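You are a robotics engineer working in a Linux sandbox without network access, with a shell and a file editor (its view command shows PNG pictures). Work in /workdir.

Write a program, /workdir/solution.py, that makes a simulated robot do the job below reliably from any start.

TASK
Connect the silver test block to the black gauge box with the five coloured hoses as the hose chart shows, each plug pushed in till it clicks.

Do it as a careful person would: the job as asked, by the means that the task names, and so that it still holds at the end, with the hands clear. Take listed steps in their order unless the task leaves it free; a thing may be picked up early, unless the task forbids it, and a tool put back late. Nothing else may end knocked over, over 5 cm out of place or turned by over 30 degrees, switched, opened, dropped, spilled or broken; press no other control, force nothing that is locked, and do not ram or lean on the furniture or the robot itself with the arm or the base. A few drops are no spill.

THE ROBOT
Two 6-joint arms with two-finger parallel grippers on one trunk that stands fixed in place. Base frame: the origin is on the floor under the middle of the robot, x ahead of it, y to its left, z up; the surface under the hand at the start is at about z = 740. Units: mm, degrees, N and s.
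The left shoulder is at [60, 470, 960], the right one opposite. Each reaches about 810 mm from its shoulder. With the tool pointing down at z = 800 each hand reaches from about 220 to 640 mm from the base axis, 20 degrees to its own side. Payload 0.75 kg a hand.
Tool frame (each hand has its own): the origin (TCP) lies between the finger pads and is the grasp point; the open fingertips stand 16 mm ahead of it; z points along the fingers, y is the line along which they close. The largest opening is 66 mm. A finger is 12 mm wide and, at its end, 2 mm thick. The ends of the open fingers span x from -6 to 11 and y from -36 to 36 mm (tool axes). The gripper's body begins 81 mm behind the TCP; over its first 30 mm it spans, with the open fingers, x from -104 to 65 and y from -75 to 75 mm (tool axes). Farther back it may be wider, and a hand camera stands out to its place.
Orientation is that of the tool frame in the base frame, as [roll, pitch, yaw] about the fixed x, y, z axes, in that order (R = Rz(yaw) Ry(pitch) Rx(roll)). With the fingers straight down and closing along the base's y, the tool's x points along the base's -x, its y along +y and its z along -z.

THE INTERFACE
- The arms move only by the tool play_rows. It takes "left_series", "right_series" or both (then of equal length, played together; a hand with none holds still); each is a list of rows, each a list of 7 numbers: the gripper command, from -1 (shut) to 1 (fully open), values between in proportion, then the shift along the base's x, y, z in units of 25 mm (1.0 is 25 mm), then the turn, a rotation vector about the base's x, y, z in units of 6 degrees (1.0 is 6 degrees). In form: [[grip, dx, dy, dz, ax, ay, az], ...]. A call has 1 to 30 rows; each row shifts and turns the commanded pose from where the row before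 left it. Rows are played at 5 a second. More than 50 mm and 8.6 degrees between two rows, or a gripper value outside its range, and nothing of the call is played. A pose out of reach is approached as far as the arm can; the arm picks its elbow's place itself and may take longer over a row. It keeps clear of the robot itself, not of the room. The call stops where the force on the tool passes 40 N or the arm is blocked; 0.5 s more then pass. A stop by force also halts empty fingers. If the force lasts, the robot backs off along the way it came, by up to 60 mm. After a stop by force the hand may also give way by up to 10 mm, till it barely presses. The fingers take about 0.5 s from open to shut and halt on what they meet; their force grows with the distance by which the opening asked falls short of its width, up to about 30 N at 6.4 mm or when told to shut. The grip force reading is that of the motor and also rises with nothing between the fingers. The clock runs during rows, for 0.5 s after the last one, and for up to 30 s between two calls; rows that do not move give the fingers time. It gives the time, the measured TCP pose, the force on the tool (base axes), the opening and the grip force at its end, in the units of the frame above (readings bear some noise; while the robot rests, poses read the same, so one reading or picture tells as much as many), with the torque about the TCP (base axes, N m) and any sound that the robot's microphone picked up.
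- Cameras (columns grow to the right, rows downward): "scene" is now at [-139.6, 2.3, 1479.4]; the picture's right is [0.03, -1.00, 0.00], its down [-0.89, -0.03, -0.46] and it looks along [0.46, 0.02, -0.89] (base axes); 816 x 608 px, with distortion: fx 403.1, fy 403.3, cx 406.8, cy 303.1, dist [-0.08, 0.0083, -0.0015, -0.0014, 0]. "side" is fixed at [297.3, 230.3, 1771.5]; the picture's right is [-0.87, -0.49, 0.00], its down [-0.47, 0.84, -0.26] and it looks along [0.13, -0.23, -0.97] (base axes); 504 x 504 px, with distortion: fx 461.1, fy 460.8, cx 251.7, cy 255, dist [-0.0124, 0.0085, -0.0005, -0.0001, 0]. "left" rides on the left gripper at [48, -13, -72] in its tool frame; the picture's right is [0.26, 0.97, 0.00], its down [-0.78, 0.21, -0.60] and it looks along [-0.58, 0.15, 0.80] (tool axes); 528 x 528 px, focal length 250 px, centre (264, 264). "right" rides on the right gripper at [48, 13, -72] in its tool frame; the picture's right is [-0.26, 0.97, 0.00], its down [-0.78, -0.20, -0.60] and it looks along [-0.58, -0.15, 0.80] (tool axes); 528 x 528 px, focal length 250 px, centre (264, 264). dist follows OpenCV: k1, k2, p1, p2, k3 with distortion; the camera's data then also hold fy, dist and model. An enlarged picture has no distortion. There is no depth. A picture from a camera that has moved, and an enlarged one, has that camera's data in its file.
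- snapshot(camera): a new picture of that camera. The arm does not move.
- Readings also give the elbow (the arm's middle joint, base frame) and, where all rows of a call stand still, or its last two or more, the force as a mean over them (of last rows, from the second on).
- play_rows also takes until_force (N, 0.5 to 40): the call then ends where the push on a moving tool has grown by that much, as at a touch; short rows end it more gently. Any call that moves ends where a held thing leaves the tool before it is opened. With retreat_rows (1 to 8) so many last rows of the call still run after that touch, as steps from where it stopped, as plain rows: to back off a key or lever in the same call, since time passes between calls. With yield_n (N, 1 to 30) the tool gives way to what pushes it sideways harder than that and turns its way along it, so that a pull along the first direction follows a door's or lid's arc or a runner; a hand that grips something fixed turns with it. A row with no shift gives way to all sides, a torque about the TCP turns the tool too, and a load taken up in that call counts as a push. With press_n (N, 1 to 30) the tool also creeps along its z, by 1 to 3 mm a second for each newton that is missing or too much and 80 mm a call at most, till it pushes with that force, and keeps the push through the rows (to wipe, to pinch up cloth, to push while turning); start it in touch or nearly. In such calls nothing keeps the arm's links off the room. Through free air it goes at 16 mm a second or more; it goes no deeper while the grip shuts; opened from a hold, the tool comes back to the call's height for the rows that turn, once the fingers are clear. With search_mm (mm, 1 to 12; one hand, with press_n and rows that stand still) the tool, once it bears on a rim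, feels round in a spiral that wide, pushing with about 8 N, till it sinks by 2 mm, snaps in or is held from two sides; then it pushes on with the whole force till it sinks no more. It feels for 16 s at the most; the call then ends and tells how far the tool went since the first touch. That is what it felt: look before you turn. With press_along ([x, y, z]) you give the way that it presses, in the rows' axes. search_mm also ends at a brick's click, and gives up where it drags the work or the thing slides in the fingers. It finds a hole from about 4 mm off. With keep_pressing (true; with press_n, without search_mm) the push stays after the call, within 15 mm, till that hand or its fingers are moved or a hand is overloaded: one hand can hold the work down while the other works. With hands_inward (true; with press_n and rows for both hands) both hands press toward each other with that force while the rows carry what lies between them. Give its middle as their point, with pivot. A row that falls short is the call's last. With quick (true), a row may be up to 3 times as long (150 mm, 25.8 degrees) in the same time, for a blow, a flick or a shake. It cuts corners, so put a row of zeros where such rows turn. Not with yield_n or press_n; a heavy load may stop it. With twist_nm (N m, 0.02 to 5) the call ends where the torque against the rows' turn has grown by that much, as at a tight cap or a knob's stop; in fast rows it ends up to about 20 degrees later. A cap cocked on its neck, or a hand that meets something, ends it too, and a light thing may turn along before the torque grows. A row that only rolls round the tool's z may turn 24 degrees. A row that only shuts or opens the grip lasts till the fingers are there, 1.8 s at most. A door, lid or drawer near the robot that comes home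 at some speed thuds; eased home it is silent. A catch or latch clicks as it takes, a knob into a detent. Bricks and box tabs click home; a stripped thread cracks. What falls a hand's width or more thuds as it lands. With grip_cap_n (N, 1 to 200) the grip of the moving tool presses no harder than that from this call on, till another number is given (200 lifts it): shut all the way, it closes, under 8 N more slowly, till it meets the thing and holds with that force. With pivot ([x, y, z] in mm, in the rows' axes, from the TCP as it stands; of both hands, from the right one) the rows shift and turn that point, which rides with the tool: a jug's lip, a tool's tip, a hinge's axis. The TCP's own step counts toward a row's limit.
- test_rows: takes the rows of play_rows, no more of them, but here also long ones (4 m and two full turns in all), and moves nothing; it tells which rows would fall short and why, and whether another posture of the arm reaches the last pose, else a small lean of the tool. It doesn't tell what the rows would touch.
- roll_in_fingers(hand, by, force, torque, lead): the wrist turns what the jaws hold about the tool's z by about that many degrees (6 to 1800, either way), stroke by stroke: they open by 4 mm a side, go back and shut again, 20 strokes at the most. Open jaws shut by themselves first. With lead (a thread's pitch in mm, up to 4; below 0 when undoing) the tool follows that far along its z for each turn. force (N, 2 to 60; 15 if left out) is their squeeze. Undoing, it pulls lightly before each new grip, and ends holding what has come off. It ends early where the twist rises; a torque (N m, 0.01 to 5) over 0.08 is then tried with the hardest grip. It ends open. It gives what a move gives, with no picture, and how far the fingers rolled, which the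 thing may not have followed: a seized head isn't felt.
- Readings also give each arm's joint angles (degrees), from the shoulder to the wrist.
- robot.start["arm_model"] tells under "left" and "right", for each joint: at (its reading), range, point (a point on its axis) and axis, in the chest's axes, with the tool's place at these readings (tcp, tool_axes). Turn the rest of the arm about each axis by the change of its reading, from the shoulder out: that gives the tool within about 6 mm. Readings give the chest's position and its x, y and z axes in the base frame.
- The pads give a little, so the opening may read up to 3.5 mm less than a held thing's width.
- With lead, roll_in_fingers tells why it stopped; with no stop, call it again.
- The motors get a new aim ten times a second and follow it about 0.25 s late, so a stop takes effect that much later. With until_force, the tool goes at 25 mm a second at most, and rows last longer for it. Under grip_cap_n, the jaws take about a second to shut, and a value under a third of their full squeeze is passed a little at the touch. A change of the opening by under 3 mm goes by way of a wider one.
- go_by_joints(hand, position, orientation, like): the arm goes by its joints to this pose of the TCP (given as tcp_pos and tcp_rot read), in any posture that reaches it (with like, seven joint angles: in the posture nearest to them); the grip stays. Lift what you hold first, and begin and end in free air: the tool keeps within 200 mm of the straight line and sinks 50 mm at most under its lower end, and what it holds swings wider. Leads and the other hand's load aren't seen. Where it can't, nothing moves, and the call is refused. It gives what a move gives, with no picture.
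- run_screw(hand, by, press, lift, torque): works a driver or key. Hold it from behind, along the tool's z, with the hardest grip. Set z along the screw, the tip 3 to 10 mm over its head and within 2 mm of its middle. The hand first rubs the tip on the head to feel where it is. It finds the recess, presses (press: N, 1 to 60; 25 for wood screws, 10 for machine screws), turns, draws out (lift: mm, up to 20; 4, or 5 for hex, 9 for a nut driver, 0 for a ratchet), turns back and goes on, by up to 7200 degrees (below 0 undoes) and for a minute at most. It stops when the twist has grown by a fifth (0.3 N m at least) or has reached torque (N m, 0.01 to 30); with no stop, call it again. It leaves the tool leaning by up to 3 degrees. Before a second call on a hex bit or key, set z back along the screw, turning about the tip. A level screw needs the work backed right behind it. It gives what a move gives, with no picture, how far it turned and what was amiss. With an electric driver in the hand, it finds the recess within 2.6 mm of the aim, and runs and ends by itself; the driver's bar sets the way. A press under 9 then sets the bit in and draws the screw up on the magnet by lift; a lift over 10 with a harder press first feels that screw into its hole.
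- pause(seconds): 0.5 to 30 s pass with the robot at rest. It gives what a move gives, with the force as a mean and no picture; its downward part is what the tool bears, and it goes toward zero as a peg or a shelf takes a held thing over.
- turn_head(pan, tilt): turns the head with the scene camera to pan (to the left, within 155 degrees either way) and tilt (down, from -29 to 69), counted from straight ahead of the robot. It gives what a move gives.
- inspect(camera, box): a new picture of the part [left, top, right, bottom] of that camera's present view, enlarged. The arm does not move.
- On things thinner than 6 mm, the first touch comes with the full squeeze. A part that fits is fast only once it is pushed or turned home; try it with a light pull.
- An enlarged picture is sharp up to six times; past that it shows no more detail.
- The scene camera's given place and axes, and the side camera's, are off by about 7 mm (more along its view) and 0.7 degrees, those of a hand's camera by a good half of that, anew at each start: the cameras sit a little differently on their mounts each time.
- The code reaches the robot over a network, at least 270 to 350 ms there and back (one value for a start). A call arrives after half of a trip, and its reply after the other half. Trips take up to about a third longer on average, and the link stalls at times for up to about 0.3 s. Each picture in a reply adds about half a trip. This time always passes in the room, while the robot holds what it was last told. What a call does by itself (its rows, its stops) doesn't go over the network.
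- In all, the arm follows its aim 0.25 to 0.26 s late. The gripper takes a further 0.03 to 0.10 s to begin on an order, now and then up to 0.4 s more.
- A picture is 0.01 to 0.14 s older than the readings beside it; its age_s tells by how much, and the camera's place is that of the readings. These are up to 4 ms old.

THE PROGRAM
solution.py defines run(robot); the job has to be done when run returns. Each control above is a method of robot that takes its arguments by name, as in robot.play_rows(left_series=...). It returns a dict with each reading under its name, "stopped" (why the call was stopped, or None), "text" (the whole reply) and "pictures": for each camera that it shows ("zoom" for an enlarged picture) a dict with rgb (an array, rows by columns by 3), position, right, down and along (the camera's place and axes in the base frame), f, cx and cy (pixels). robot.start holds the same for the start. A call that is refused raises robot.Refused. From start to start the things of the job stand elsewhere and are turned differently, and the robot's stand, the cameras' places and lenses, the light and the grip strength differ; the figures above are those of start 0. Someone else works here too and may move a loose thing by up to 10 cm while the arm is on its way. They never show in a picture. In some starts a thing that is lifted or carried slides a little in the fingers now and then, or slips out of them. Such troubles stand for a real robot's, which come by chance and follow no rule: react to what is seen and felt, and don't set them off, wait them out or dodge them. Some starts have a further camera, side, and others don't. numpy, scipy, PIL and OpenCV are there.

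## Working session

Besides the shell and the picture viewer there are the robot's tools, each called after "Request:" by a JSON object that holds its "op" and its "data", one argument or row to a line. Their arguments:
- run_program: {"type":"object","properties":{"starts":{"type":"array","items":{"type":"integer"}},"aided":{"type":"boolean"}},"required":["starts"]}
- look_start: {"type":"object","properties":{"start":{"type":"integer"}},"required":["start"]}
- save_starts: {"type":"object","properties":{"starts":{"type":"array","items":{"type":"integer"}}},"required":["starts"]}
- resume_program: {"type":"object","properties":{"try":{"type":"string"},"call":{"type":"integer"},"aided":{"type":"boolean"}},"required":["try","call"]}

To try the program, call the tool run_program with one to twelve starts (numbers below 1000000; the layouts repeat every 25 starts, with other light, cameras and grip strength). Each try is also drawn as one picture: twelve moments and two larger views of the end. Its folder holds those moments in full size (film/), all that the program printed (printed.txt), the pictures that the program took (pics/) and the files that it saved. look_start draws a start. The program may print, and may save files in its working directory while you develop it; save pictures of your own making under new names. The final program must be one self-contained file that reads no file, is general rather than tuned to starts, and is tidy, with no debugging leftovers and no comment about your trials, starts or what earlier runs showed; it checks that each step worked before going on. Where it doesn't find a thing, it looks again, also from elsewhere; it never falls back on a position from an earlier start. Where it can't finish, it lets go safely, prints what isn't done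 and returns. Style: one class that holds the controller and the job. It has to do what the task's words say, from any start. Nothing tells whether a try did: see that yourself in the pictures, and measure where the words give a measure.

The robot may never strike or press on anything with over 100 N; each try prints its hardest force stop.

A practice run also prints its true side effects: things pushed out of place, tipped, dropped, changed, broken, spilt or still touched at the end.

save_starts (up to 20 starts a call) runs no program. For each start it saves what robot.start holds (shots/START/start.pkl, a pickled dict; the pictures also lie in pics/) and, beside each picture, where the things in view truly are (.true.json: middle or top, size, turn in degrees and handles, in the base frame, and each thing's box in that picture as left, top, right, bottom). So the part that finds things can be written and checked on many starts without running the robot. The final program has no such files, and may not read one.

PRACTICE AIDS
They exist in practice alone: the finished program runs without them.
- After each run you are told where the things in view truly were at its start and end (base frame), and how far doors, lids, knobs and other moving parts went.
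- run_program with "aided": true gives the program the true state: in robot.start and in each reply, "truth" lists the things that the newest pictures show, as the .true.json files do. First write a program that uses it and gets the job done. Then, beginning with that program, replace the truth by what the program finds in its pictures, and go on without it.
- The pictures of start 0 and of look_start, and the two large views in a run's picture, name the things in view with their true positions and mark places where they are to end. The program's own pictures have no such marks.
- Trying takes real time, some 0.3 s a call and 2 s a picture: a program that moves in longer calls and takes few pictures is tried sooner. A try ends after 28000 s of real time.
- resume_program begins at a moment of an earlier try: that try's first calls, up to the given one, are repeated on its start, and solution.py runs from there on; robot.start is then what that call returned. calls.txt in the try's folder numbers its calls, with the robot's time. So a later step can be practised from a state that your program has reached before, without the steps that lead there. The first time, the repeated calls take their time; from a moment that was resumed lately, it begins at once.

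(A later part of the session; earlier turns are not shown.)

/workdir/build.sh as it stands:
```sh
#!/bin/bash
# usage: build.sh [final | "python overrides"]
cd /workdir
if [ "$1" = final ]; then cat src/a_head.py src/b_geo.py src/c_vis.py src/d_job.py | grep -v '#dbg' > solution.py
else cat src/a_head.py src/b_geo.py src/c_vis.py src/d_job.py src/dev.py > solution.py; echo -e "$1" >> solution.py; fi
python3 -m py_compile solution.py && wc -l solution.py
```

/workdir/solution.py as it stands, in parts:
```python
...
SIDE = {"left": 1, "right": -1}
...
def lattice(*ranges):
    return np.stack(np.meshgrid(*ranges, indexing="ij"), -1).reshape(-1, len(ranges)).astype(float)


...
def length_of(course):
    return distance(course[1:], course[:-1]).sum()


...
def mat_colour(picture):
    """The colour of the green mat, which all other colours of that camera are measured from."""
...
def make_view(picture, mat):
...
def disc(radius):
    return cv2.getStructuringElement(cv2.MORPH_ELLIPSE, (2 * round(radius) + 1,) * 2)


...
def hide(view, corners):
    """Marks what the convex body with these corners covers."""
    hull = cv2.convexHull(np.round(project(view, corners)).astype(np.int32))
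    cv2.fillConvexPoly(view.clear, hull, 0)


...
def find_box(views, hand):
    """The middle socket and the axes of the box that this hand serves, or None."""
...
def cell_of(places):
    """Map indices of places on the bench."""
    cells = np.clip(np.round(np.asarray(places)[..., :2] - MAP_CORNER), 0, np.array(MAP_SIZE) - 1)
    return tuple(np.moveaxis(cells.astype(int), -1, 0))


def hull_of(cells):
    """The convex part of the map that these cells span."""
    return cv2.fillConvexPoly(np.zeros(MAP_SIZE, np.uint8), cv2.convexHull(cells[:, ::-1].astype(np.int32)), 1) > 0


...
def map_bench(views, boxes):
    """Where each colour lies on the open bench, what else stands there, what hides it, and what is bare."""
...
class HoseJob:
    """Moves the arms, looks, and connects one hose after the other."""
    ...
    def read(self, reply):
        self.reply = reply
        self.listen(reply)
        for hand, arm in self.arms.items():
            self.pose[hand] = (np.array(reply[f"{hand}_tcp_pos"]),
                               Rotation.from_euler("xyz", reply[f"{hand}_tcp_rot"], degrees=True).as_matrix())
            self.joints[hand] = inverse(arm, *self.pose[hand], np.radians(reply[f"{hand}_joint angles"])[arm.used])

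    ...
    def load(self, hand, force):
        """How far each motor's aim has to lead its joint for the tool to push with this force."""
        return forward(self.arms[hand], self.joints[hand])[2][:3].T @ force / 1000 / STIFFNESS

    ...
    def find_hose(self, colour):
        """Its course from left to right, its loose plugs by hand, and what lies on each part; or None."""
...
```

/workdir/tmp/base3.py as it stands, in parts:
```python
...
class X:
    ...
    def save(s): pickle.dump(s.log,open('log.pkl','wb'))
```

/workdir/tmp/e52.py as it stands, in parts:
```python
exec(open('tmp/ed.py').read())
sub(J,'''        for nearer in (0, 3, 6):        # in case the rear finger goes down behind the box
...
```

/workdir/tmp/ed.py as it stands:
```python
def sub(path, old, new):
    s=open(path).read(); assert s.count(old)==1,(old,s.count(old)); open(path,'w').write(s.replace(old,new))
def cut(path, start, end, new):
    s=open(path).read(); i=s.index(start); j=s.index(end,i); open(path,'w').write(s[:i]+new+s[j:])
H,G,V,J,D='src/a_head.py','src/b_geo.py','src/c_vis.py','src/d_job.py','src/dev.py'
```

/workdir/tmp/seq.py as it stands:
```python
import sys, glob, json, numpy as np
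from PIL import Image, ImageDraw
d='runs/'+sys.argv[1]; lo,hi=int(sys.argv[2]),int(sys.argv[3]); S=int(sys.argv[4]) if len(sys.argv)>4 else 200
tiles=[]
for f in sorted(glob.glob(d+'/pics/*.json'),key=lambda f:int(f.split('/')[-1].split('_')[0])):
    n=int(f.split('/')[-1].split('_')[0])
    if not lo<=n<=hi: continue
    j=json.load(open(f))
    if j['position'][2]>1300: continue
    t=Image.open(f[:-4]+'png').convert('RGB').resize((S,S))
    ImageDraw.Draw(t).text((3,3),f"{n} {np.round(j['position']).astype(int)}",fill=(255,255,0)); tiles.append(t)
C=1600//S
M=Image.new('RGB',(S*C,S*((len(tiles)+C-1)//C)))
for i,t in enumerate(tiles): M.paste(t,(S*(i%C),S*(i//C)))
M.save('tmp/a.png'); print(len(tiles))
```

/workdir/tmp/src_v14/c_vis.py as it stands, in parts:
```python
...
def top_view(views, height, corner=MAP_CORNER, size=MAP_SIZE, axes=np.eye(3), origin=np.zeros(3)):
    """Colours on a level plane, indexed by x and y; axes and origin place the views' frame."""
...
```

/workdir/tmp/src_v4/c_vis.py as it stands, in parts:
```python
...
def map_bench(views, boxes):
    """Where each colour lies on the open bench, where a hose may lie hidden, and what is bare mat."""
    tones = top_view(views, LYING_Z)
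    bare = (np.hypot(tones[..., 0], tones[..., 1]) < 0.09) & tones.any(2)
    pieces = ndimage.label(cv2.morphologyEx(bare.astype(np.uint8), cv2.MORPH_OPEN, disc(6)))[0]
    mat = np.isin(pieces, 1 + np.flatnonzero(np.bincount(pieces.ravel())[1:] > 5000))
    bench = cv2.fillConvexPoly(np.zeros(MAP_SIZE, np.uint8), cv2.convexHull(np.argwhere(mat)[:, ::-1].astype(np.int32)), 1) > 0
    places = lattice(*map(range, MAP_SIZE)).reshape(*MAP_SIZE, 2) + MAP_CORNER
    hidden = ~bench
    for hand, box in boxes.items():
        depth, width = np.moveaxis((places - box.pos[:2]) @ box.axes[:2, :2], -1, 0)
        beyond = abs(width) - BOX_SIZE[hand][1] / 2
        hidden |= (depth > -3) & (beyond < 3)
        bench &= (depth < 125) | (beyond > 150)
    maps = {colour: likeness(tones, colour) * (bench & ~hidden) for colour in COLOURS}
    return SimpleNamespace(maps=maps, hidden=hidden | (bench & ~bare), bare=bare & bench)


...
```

View /workdir/tmp/a.png

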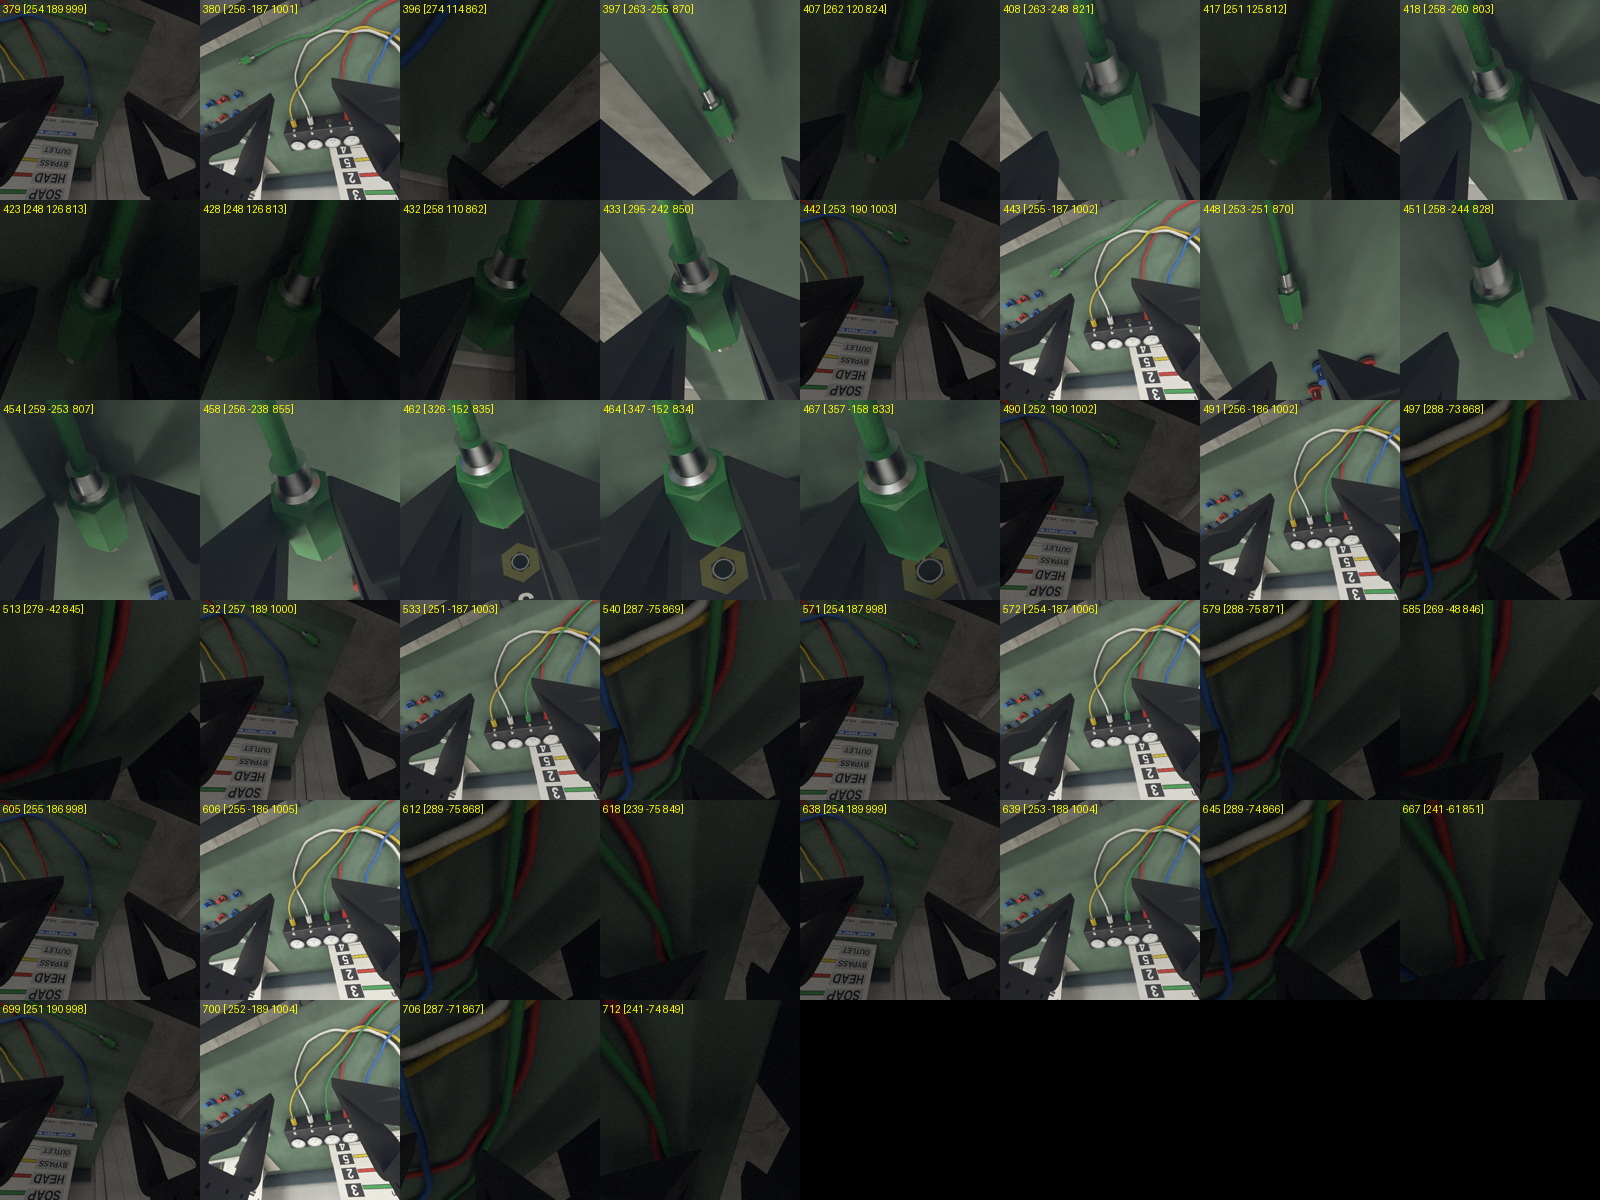

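```bash
cd /workdir && cat runs/054_start215/pics/490_left.json | cut -c1-400; ls runs/054_start215/pics | sort -n | head -24 | grep png; cat > tmp/dk.py <<'E'
import sys, glob, json, numpy as np, importlib.util
from PIL import Image
spec=importlib.util.spec_from_file_location('S',sys.argv[1]); S=importlib.util.module_from_spec(spec); spec.loader.exec_module(S)
d='runs/054_start215/pics/'
def P(n):
    f=glob.glob(d+f'{n:03d}_*.json')[0]; j=json.load(open(f)); j['rgb']=np.array(Image.open(f[:-4]+'png').convert('RGB')); return j
mat={'scene':S.mat_colour(P(9)),'left':S.mat_colour(P(2)),'right':S.mat_colour(P(3))}
print(mat, np.exp(mat['left'][2]))
out=[]
for a,l in ((376,379),(438,442),(487,490),(529,532),(568,571)):
    job=S.HoseJob.__new__(S.HoseJob)
    views=[S.make_view(P(n),mat['scene']) for n in (a,a+1)]
    job.boxes={h:S.find_box(views,h) for h in S.HANDS}
    job.latched={(c,h) for c in S.COLOURS for h in S.HANDS if c!='green'}|({('green','right')} if a>450 else set())
    for k in range(2):
        if k:
            for h,n in (('left',l),('right',l+1)):
                v=S.make_view(P(n),mat[h])
                S.hide(v,S.lattice([310,900],[-800,800],[S.LYING_Z])); S.hide(v,S.lattice([150,400],[0,-300*S.SIDE[h]],[S.LYING_Z])); views.append(v)
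        job.bench=S.map_bench(views,job.boxes); h=job.find_hose('green')
        print(a,k,'len %.0f'%S.length_of(h.course),{x:(p.pos[:2].round(),round(p.score,2)) for x,p in h.plugs.items()},h.hanging,h.slipping,[(p.pos[:2].round(),round(p.score,2)) for p in job.bench.plugs['green']])
        im=np.dstack([job.bench.bare*60,job.bench.maps['green']*255,(job.bench.inland>0)*90]).astype(np.uint8)
        im[S.cell_of(h.course)]=(255,0,0); out.append(im[:260,100:900][::-1,::-1])
Image.fromarray(np.vstack([np.hstack(out[i:i+2]) for i in range(0,len(out),2)])).save('tmp/a.png')
E
python3 tmp/dk.py solution.py
```

```text
{"position": [251.9, 189.5, 1001.6], "right": [-0.2588, 0.9656, 0.0255], "down": [0.8261, 0.2076, 0.5241], "along": [0.5007, 0.1567, -0.8513], "f": 250.0, "cx": 264.0, "cy": 264.0, "age_s": 0.043}
000_left.png
000_right.png
000_scene.png
000_side.png
002_left.png
003_right.png
007_scene.png
008_zoom.png
009_zoom.png
012_left.png
013_right.png
020_zoom.png
{'scene': array([-0.09157038, -0.30978298,  4.6784635 ], dtype=float32), 'left': array([-0.12376189, -0.41277122,  3.926207  ], dtype=float32), 'right': array([-0.14867353, -0.2585721 ,  4.7643733 ], dtype=float32)} 50.714252
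376 0 len 595 {'left': (array([231., 203.]), np.float32(1.37)), 'right': (array([ 233., -349.]), np.float32(1.34))} [] True [(array([231., 203.]), np.float32(1.37)), (array([ 233., -349.]), np.float32(1.34)), (array([223.,  43.]), np.float32(0.81)), (array([ 237., -173.]), np.float32(0.78)), (array([222., -39.]), np.float32(0.78)), (array([ 225., -206.]), np.float32(0.77)), (array([228., 124.]), np.float32(0.77)), (array([ 229., -108.]), np.float32(0.77)), (array([230.,  64.]), np.float32(0.77)), (array([ 227., -272.]), np.float32(0.77)), (array([ 234., -138.]), np.float32(0.76)), (array([ 230., -302.]), np.float32(0.76)), (array([226., -85.]), np.float32(0.76)), (array([229., 158.]), np.float32(0.76)), (array([229.,  90.]), np.float32(0.76)), (array([223., -65.]), np.float32(0.75)), (array([ 226., -234.]), np.float32(0.75)), (array([ 222., -258.]), np.float32(0.74))]
376 1 len 578 {'left': (array([223., 192.]), np.float32(1.39)), 'right': (array([ 254., -340.]), np.float32(1.37))} [] False [(array([223., 192.]), np.float32(1.39)), (array([ 254., -340.]), np.float32(1.37)), (array([225., 149.]), np.float32(0.84)), (array([ 251., -300.]), np.float32(0.82)), (array([223.,  39.]), np.float32(0.8)), (array([222., -23.]), np.float32(0.8)), (array([ 242., -232.]), np.float32(0.78)), (array([ 241., -166.]), np.float32(0.78)), (array([227.,  99.]), np.float32(0.77)), (array([ 240., -131.]), np.float32(0.77)), (array([ 242., -196.]), np.float32(0.77)), (array([226., 126.]), np.float32(0.77)), (array([222., -52.]), np.float32(0.76)), (array([230., -88.]), np.float32(0.76))]
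438 0 len 593 {'left': (array([249., 202.]), np.float32(1.36)), 'right': (array([ 270., -344.]), np.float32(1.35))} [] True [(array([249., 202.]), np.float32(1.36)), (array([ 270., -344.]), np.float32(1.35)), (array([226.,  65.]), np.float32(0.8)), (array([ 223., -111.]), np.float32(0.79)), (array([ 261., -303.]), np.float32(0.79)), (array([ 234., -146.]), np.float32(0.77)), (array([241., 160.]), np.float32(0.77)), (array([ 241., -227.]), np.float32(0.76)), (array([236.,  95.]), np.float32(0.76)), (array([ 246., -256.]), np.float32(0.75)), (array([ 240., -185.]), np.float32(0.75))]
438 1 len 274 {'right': (array([ 290., -330.]), np.float32(1.38))} ['left'] True [(array([ 290., -330.]), np.float32(1.38)), (array([ 279., -291.]), np.float32(0.82)), (array([219., -81.]), np.float32(0.82)), (array([ 240., -139.]), np.float32(0.77)), (array([ 261., -240.]), np.float32(0.76)), (array([ 250., -197.]), np.float32(0.76))]
487 0 len 542 {'left': (array([246., 232.]), np.float32(1.34))} [] True [(array([246., 232.]), np.float32(1.34)), (array([ 444., -191.]), np.float32(0.83)), (array([227.,  13.]), np.float32(0.82)), (array([225., 101.]), np.float32(0.81)), (array([275., -82.]), np.float32(0.8)), (array([255., -49.]), np.float32(0.78)), (array([228., 130.]), np.float32(0.78)), (array([ 388., -181.]), np.float32(0.77)), (array([ 325., -137.]), np.float32(0.77)), (array([238., -20.]), np.float32(0.76)), (array([235., 184.]), np.float32(0.75)), (array([ 407., -183.]), np.float32(0.75))]
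487 1 len 324 {} ['left'] True [(array([ 444., -191.]), np.float32(0.83)), (array([251., -44.]), np.float32(0.83)), (array([293., -84.]), np.float32(0.82)), (array([274., -73.]), np.float32(0.81)), (array([ 388., -181.]), np.float32(0.77)), (array([ 326., -132.]), np.float32(0.76)), (array([ 407., -183.]), np.float32(0.75))]
529 0 len 543 {'left': (array([246., 232.]), np.float32(1.34))} [] True [(array([246., 232.]), np.float32(1.34)), (array([ 444., -191.]), np.float32(0.83)), (array([227.,  13.]), np.float32(0.82)), (array([225., 100.]), np.float32(0.82)), (array([276., -81.]), np.float32(0.79)), (array([255., -49.]), np.float32(0.79)), (array([228., 130.]), np.float32(0.78)), (array([ 325., -137.]), np.float32(0.76)), (array([238., -20.]), np.float32(0.76)), (array([235., 184.]), np.float32(0.75)), (array([ 407., -183.]), np.float32(0.75))]
529 1 len 407 {} ['left'] True [(array([ 444., -191.]), np.float32(0.83)), (array([291., -82.]), np.float32(0.83)), (array([229.,  15.]), np.float32(0.82)), (array([251., -43.]), np.float32(0.81)), (array([275., -74.]), np.float32(0.8)), (array([ 326., -132.]), np.float32(0.76)), (array([ 407., -183.]), np.float32(0.75))]
568 0 len 543 {'left': (array([246., 232.]), np.float32(1.34))} [] True [(array([246., 232.]), np.float32(1.34)), (array([ 446., -187.]), np.float32(0.83)), (array([227.,  13.]), np.float32(0.82)), (array([225., 101.]), np.float32(0.82)), (array([275., -82.]), np.float32(0.8)), (array([255., -49.]), np.float32(0.78)), (array([228., 132.]), np.float32(0.78)), (array([ 325., -137.]), np.float32(0.77)), (array([238., -20.]), np.float32(0.76)), (array([235., 184.]), np.float32(0.75)), (array([ 407., -183.]), np.float32(0.75))]
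568 1 len 327 {} ['left'] True [(array([ 446., -187.]), np.float32(0.83)), (array([252., -45.]), np.float32(0.81)), (array([274., -73.]), np.float32(0.81)), (array([288., -80.]), np.float32(0.79)), (array([230.,   5.]), np.float32(0.78)), (array([ 326., -132.]), np.float32(0.76)), (array([ 407., -183.]), np.float32(0.75))]
```

View /workdir/tmp/a.png

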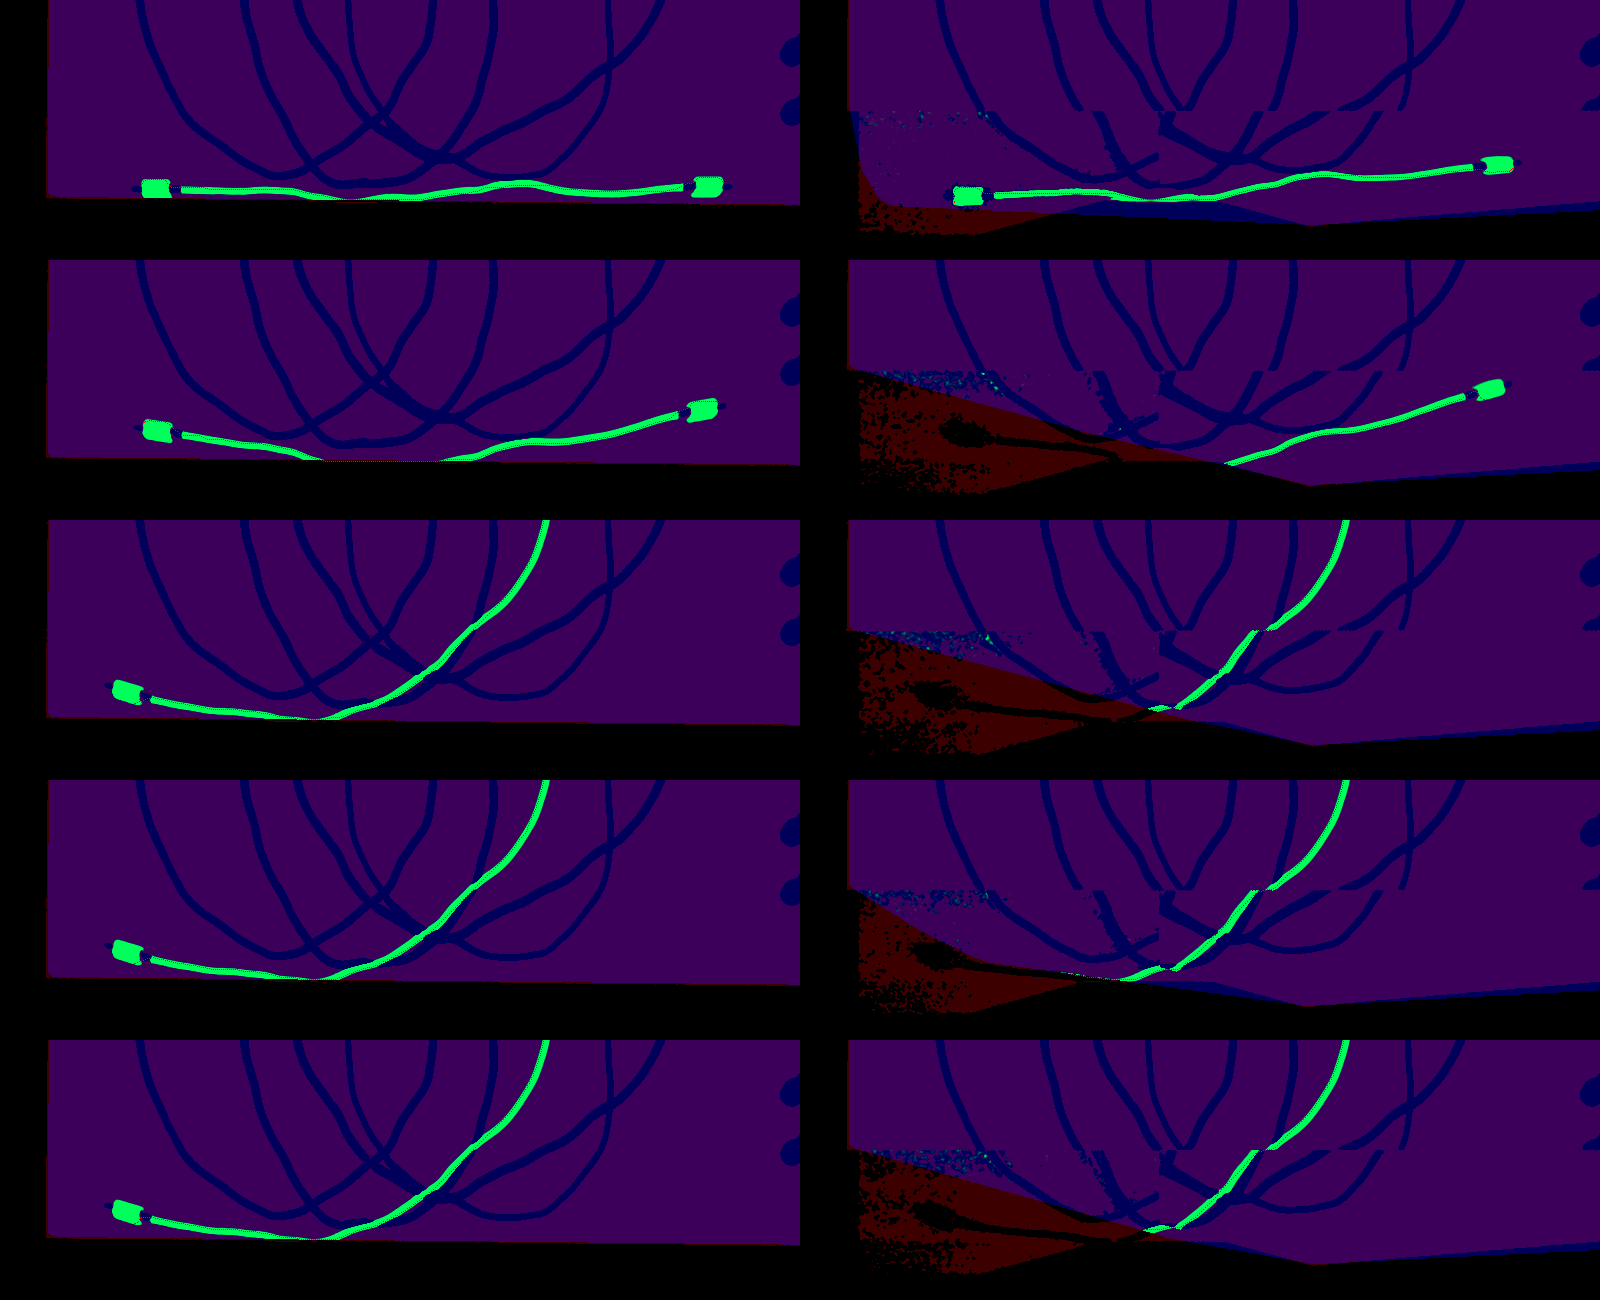

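```bash
cd /workdir && grep -n "def map_bench" -A8 src/c_vis.py | cut -c1-140; grep -n "map_bench(" src/*.py | cut -c1-140; python3 tmp/seq.py 054_start218 77 112 200; cp tmp/a.png tmp/b.png;  python3 tmp/seq.py 054_start218 424 534 200; sed -n 68,102p runs/054_start218/calls.txt | tr '\n' ';'
```

```text
215:def map_bench(views, boxes):
216-    """Where each colour lies on the open bench, what else stands there, what hides it, and what is bare."""
217-    tones = top_view(views, LYING_Z)
218-    bare = (np.hypot(tones[..., 0], tones[..., 1]) < 0.09) & tones.any(2)
219-    pieces = ndimage.label(cv2.morphologyEx(bare.astype(np.uint8), cv2.MORPH_OPEN, disc(6)))[0]
220-    mat = np.argwhere(np.isin(pieces, 1 + np.flatnonzero(np.bincount(pieces.ravel())[1:] > 5000)))
221-    bench = ndimage.binary_erosion(hull_of(mat), disc(2))
222-    places = lattice(*map(range, MAP_SIZE)).reshape(*MAP_SIZE, 2) + MAP_CORNER
223-    free, roomy = np.ones(MAP_SIZE, bool), np.ones(MAP_SIZE, bool)
src/c_vis.py:215:def map_bench(views, boxes):
src/d_job.py:271:                self.boxes, self.views, self.bench = boxes, views, map_bench(views, boxes)
src/d_job.py:290:        self.bench = map_bench(views, self.boxes)
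8
18
68 113.4 s play_rows;69 113.7 s inspect;70 115.4 s inspect;71 117.2 s test_rows;72 117.5 s test_rows;73 119.5 s play_rows;74 119.9 s inspect;75 120.6 s inspect;76 121.5 s test_rows;77 121.8 s test_rows;78 124.1 s play_rows;79 124.4 s inspect;80 125.2 s inspect;81 126.9 s play_rows;82 128.7 s play_rows;83 131.1 s play_rows;84 131.4 s inspect;85 132.2 s inspect;86 134.7 s play_rows;87 136.5 s play_rows;88 138.5 s play_rows;89 142.6 s play_rows;90 142.9 s inspect;91 143.4 s inspect;92 147.8 s test_rows;93 148.1 s test_rows;94 148.4 s test_rows;95 148.8 s test_rows;96 153.0 s play_rows;97 153.3 s inspect;98 155.3 s inspect;99 157.1 s test_rows;100 157.4 s test_rows;101 159.4 s play_rows;102 159.8 s inspect;
```

View /workdir/tmp/b.png

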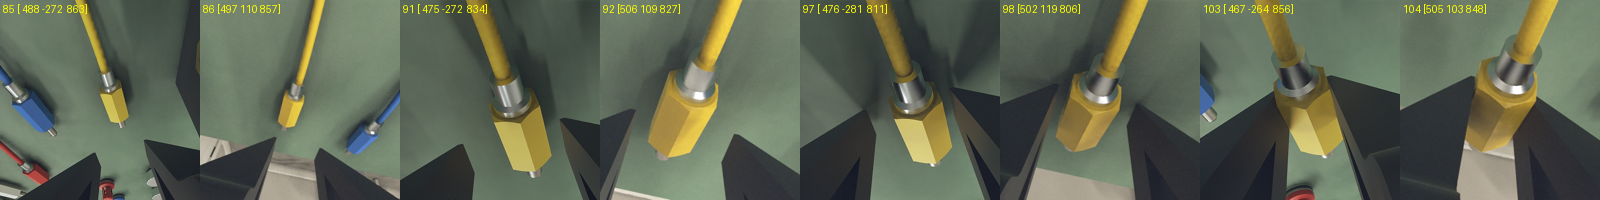

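View /workdir/tmp/a.png

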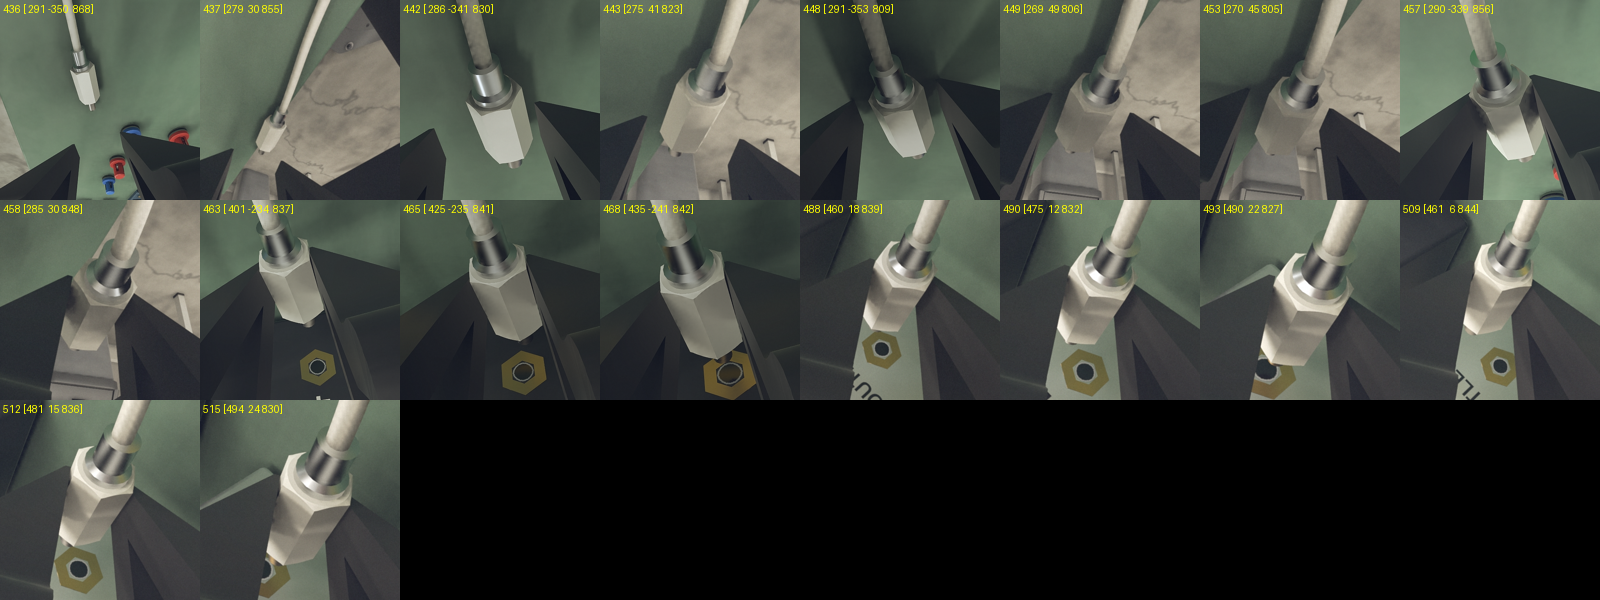

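```bash
cd /workdir && python3 - <<'E'
exec(open('tmp/ed.py').read())
sub(V,'def map_bench(views, boxes):','def map_bench(views, boxes, known_bench=False):')
sub(V,'''    bench = ndimage.binary_erosion(hull_of(mat), disc(2))
''','''    bench = ndimage.binary_erosion(hull_of(np.argwhere(mat | known_bench)), disc(2))
''')
sub(V,'mat = np.argwhere(np.isin(pieces, 1 + np.flatnonzero(np.bincount(pieces.ravel())[1:] > 5000)))','mat = np.isin(pieces, 1 + np.flatnonzero(np.bincount(pieces.ravel())[1:] > 5000))')
sub(J,'self.bench = map_bench(views, self.boxes)','self.bench = map_bench(views, self.boxes, known_bench=self.bench.inland > 6)')
E
cp solution.py tmp/final_v14.py; ./build.sh final; cp solution.py tmp/final_v15.py; cp tmp/final_v14.py solution.py; diff solution.py tmp/final_v15.py
sed -i "s/job.bench=S.map_bench(views,job.boxes); h=/job.bench=S.map_bench(views,job.boxes,job.bench.inland>6 if k else False); h=/; s/,\[(p.pos\[:2\].round(),round(p.score,2)) for p in job.bench.plugs\['green'\]\])/)/; s/im\[S.cell_of(h.course)\]=(255,0,0)/im[job.bench.things]=(255,255,255); im[S.cell_of(h.course)]=(255,0,0)/" tmp/dk.py; python3 tmp/dk.py tmp/final_v15.py
```

```text
1752 solution.py
392c392
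< def map_bench(views, boxes):
---
> def map_bench(views, boxes, known_bench=False):
397,398c397,398
<     mat = np.argwhere(np.isin(pieces, 1 + np.flatnonzero(np.bincount(pieces.ravel())[1:] > 5000)))
<     bench = ndimage.binary_erosion(hull_of(mat), disc(2))
---
>     mat = np.isin(pieces, 1 + np.flatnonzero(np.bincount(pieces.ravel())[1:] > 5000))
>     bench = ndimage.binary_erosion(hull_of(np.argwhere(mat | known_bench)), disc(2))
923c923
<         self.bench = map_bench(views, self.boxes)
---
>         self.bench = map_bench(views, self.boxes, known_bench=self.bench.inland > 6)
{'scene': array([-0.09157038, -0.30978298,  4.6784635 ], dtype=float32), 'left': array([-0.12376189, -0.41277122,  3.926207  ], dtype=float32), 'right': array([-0.14867353, -0.2585721 ,  4.7643733 ], dtype=float32)} 50.714252
376 0 len 595 {'left': (array([231., 203.]), np.float32(1.37)), 'right': (array([ 233., -349.]), np.float32(1.34))} [] True
376 1 len 578 {'left': (array([223., 192.]), np.float32(1.39)), 'right': (array([ 254., -340.]), np.float32(1.37))} [] False
438 0 len 593 {'left': (array([249., 202.]), np.float32(1.36)), 'right': (array([ 270., -344.]), np.float32(1.35))} [] True
438 1 len 556 {'right': (array([ 290., -330.]), np.float32(1.38)), 'left': (array([243., 189.]), np.float32(1.33))} [] False
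487 0 len 542 {'left': (array([246., 232.]), np.float32(1.34))} [] True
487 1 len 569 {'left': (array([243., 219.]), np.float32(1.29))} [] False
529 0 len 543 {'left': (array([246., 232.]), np.float32(1.34))} [] True
529 1 len 569 {'left': (array([241., 219.]), np.float32(1.34))} [] False
568 0 len 543 {'left': (array([246., 232.]), np.float32(1.34))} [] True
568 1 len 558 {'left': (array([241., 219.]), np.float32(1.32))} [] False
```

View /workdir/tmp/a.png

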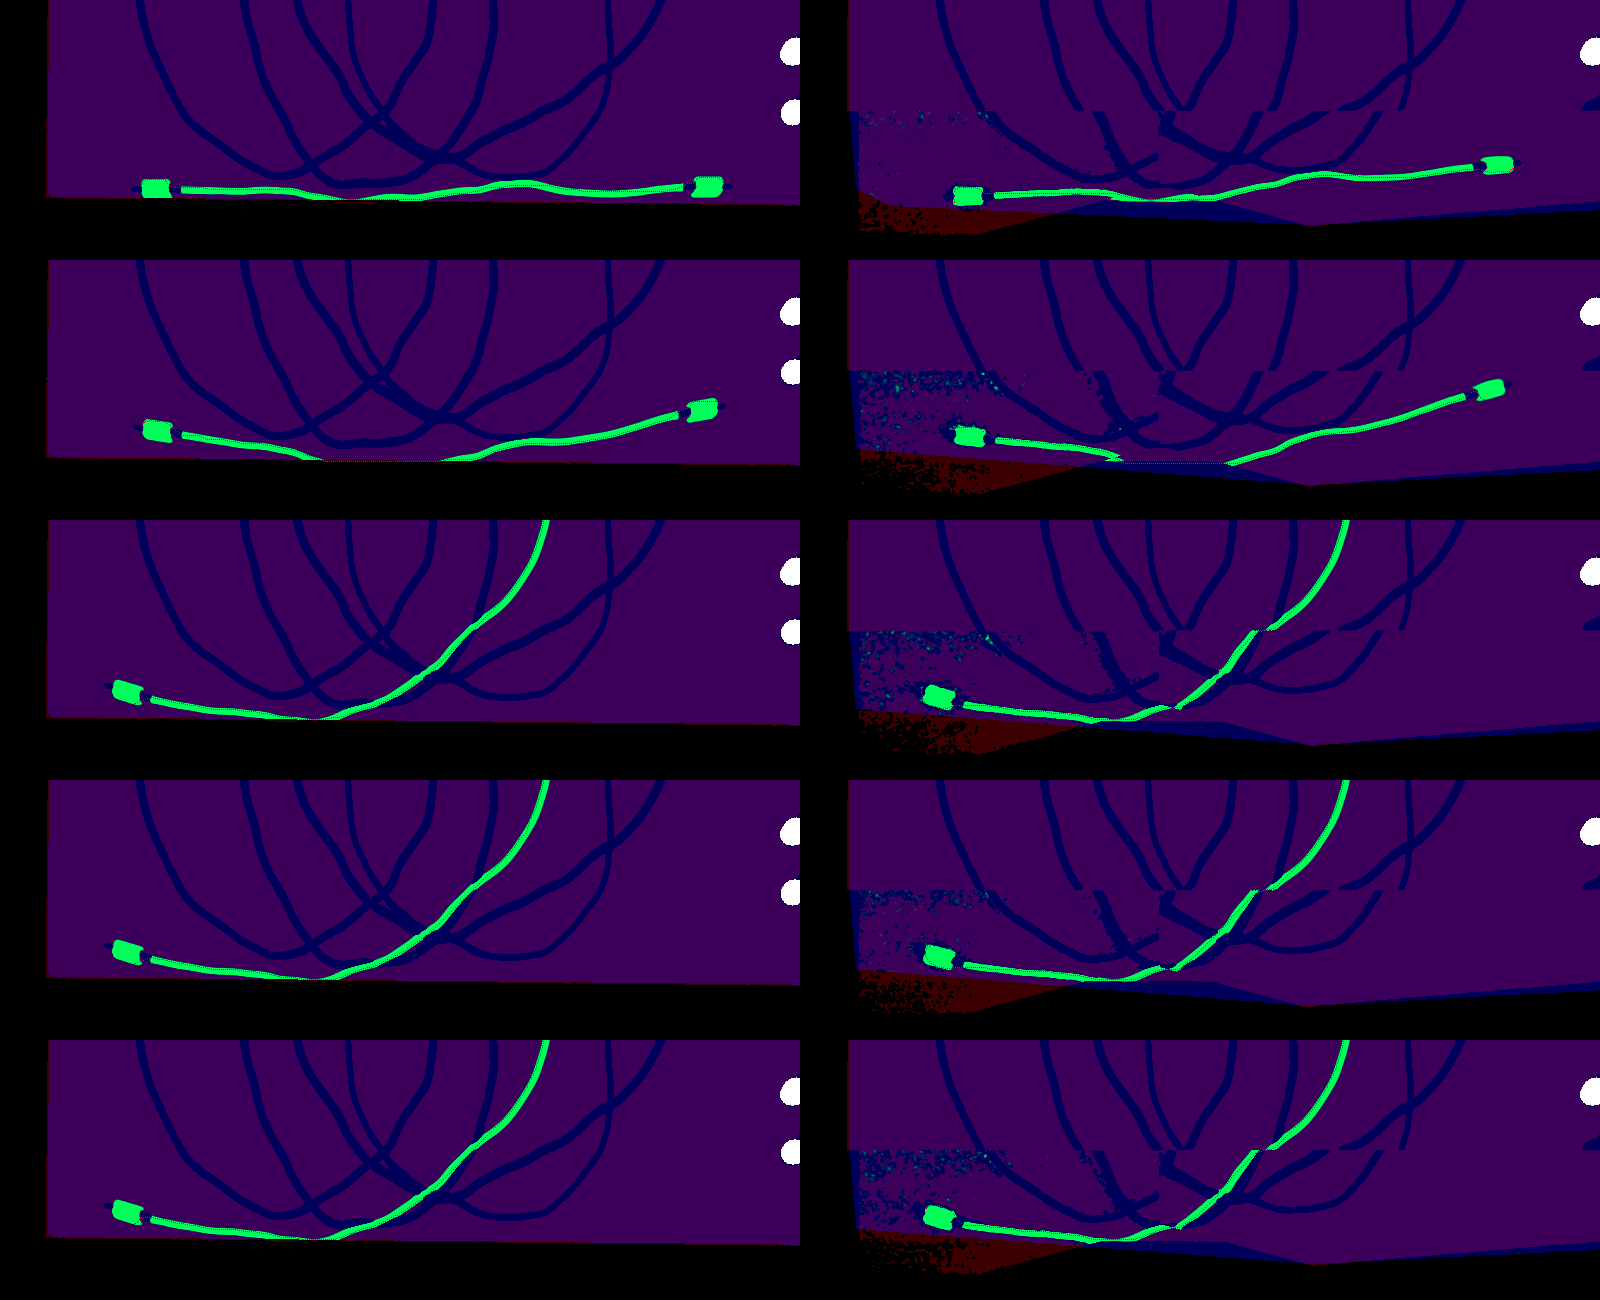

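```bash
cd /workdir && cat > tmp/dk2.py <<'E'
import sys, glob, json, numpy as np, importlib.util, cv2
from scipy import ndimage
from PIL import Image
spec=importlib.util.spec_from_file_location('S','tmp/final_v15.py'); S=importlib.util.module_from_spec(spec); spec.loader.exec_module(S)
def outline(views,known,med):
    tones=S.top_view(views,S.LYING_Z)
    bare=((np.hypot(tones[...,0],tones[...,1])<0.09)&tones.any(2)).astype(np.uint8)
    if med: bare=cv2.medianBlur(bare,7)
    pieces=ndimage.label(cv2.morphologyEx(bare,cv2.MORPH_OPEN,S.disc(6)))[0]
    mat=np.isin(pieces,1+np.flatnonzero(np.bincount(pieces.ravel())[1:]>5000))
    return ndimage.binary_erosion(S.hull_of(np.argwhere(mat|known)),S.disc(2))
def dev(a,b):
    return (ndimage.distance_transform_edt(~a)[b].max(), ndimage.distance_transform_edt(~b)[a].max())
for d in sorted(glob.glob('runs/05[34]_start*')):
    fs={int(f.split('/')[-1].split('_')[0]):f for f in glob.glob(d+'/pics/*.json')}
    def P(n):
        j=json.load(open(fs[n])); j['rgb']=np.array(Image.open(fs[n][:-4]+'png').convert('RGB')); return j
    ns=sorted(n for n in fs if n); zs=[n for n in ns if 'zoom' in fs[n] and json.load(open(fs[n]))['position'][2]>1300]
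    mat={'scene':S.mat_colour(P(zs[1])),'left':S.mat_colour(P(2)),'right':S.mat_colour(P(3))}
    line=[]; k=0
    for a in zs[::2]:
        later=[n for n in ns if n>a+1][:4]
        peek=[n for n in later if fs[n].endswith('_left.json') and json.load(open(fs[n]))['position'][2]>975 and not any(a+1<z<n for z in zs)]
        if (a!=zs[0] and not peek) or k>2: continue
        k+=1
        views=[S.make_view(P(n),mat['scene']) for n in (a,a+1)]
        o0,o1=outline(views,False,0),outline(views,False,1)
        s='S+%.0f-%.0f'%dev(o0,o1)
        if peek:
            for h,n in (('left',peek[0]),('right',peek[0]+1)):
                v=S.make_view(P(n),mat[h]); S.hide(v,S.lattice([310,900],[-800,800],[S.LYING_Z])); S.hide(v,S.lattice([150,400],[0,-300*S.SIDE[h]],[S.LYING_Z])); views.append(v)
            p0=outline(views,False,0); p1=outline(views,ndimage.distance_transform_edt(o0)>6,0); p2=outline(views,ndimage.distance_transform_edt(o1)>6,1)
            s+=' K+%.0f-%.0f'%dev(p0,p1)+' M+%.0f-%.0f'%dev(p1,p2)
        line.append(s)
    print(d[-3:],'%3.0f %3.0f'%(np.exp(mat['left'][2]),np.exp(mat['right'][2])),' | '.join(line),flush=True)
E
python3 tmp/dk2.py
```

```text
200 141 114 S+0-1
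201 117 112 S+1-0
Traceback (most recent call last):
  File "/workdir/tmp/dk2.py", line 31, in <module>
    v=S.make_view(P(n),mat[h]); S.hide(v,S.lattice([310,900],[-800,800],[S.LYING_Z])); S.hide(v,S.lattice([150,400],[0,-300*S.SIDE[h]],[S.LYING_Z])); views.append(v)
                  ~^^^
  File "/workdir/tmp/dk2.py", line 17, in P
    j=json.load(open(fs[n])); j['rgb']=np.array(Image.open(fs[n][:-4]+'png').convert('RGB')); return j
                     ~~^^^
KeyError: 16
```

```bash
cd /workdir && sed -i "s/for h,n in (('left',peek\[0\]),('right',peek\[0\]+1)):/for h,n in (('left',peek[0]),('right',ns[ns.index(peek[0])+1])):/" tmp/dk2.py && python3 tmp/dk2.py
```

```text
200 141 114 S+0-1
201 117 112 S+1-0
202 129  89 S+1-1 K+6-0 M+1-0 | S+0-1 K+6-0 M+0-0 | S+1-1 K+6-0 M+1-1
203 111 113 S+0-1
204 101 110 S+0-1 K+19-0 M+0-1
205  99 100 S+0-1
206  97 103 S+0-1
207 106  91 S+0-1
208 110 117 S+0-1 K+0-0 M+1-1 | S+1-1 K+0-0 M+1-1
209 105  96 S+1-1 | S+1-1 K+0-0 M+1-0 | S+1-1 K+0-0 M+0-1
210 110  95 S+1-1 K+0-0 M+0-1 | S+0-1 K+0-0 M+0-1 | S+1-1 K+0-0 M+0-0
211 112  97 S+1-1
212  90 101 S+1-1 | S+1-1 K+0-0 M+1-1 | S+1-1 K+0-0 M+1-1
213  94  88 S+1-0
214 132 107 S+0-1 K+0-0 M+0-1 | S+1-1 K+0-0 M+0-0 | S+1-1 K+0-0 M+0-0
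215  51 117 S+0-0 | S+1-1 K+14-0 M+24-0 | S+1-1 K+76-0 M+32-0
216 109  99 S+1-1
217 111 114 S+0-1 | S+0-1 K+0-0 M+1-0 | S+0-0 K+0-0 M+1-0
218 160 145 S+0-1
219 103 116 S+0-1 K+4-0 M+1-1 | S+0-0 K+5-0 M+1-1 | S+0-1 K+4-0 M+0-1
220 118  98 S+1-1
221 113 105 S+1-1
222 102  98 S+1-1
223 106 114 S+2-0
```

```bash
cd /workdir && python3 - <<'E'
exec(open('tmp/ed.py').read())
sub(V,'''    pieces = ndimage.label(cv2.morphologyEx(bare.astype(np.uint8), cv2.MORPH_OPEN, disc(6)))[0]
''','''    pieces = ndimage.label(cv2.morphologyEx(cv2.medianBlur(bare.astype(np.uint8), 7), cv2.MORPH_OPEN, disc(6)))[0]
''')
E
./build.sh final; python3 tmp/lint.py; awk 'length>120{print FILENAME": "FNR": "length}' solution.py; cp solution.py tmp/final_v15.py; cp -r src tmp/src_v15; diff tmp/final_v14.py solution.py; python3 tmp/dk.py solution.py | tail -4
```

```text
1752 solution.py
unread attrs set()
392c392
< def map_bench(views, boxes):
---
> def map_bench(views, boxes, known_bench=False):
396,398c396,398
<     pieces = ndimage.label(cv2.morphologyEx(bare.astype(np.uint8), cv2.MORPH_OPEN, disc(6)))[0]
<     mat = np.argwhere(np.isin(pieces, 1 + np.flatnonzero(np.bincount(pieces.ravel())[1:] > 5000)))
<     bench = ndimage.binary_erosion(hull_of(mat), disc(2))
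---
>     pieces = ndimage.label(cv2.morphologyEx(cv2.medianBlur(bare.astype(np.uint8), 7), cv2.MORPH_OPEN, disc(6)))[0]
>     mat = np.isin(pieces, 1 + np.flatnonzero(np.bincount(pieces.ravel())[1:] > 5000))
>     bench = ndimage.binary_erosion(hull_of(np.argwhere(mat | known_bench)), disc(2))
923c923
<         self.bench = map_bench(views, self.boxes)
---
>         self.bench = map_bench(views, self.boxes, known_bench=self.bench.inland > 6)
529 0 len 543 {'left': (array([246., 232.]), np.float32(1.34))} [] True
529 1 len 569 {'left': (array([241., 219.]), np.float32(1.34))} [] False
568 0 len 543 {'left': (array([246., 232.]), np.float32(1.34))} [] True
568 1 len 558 {'left': (array([241., 219.]), np.float32(1.32))} [] False
```

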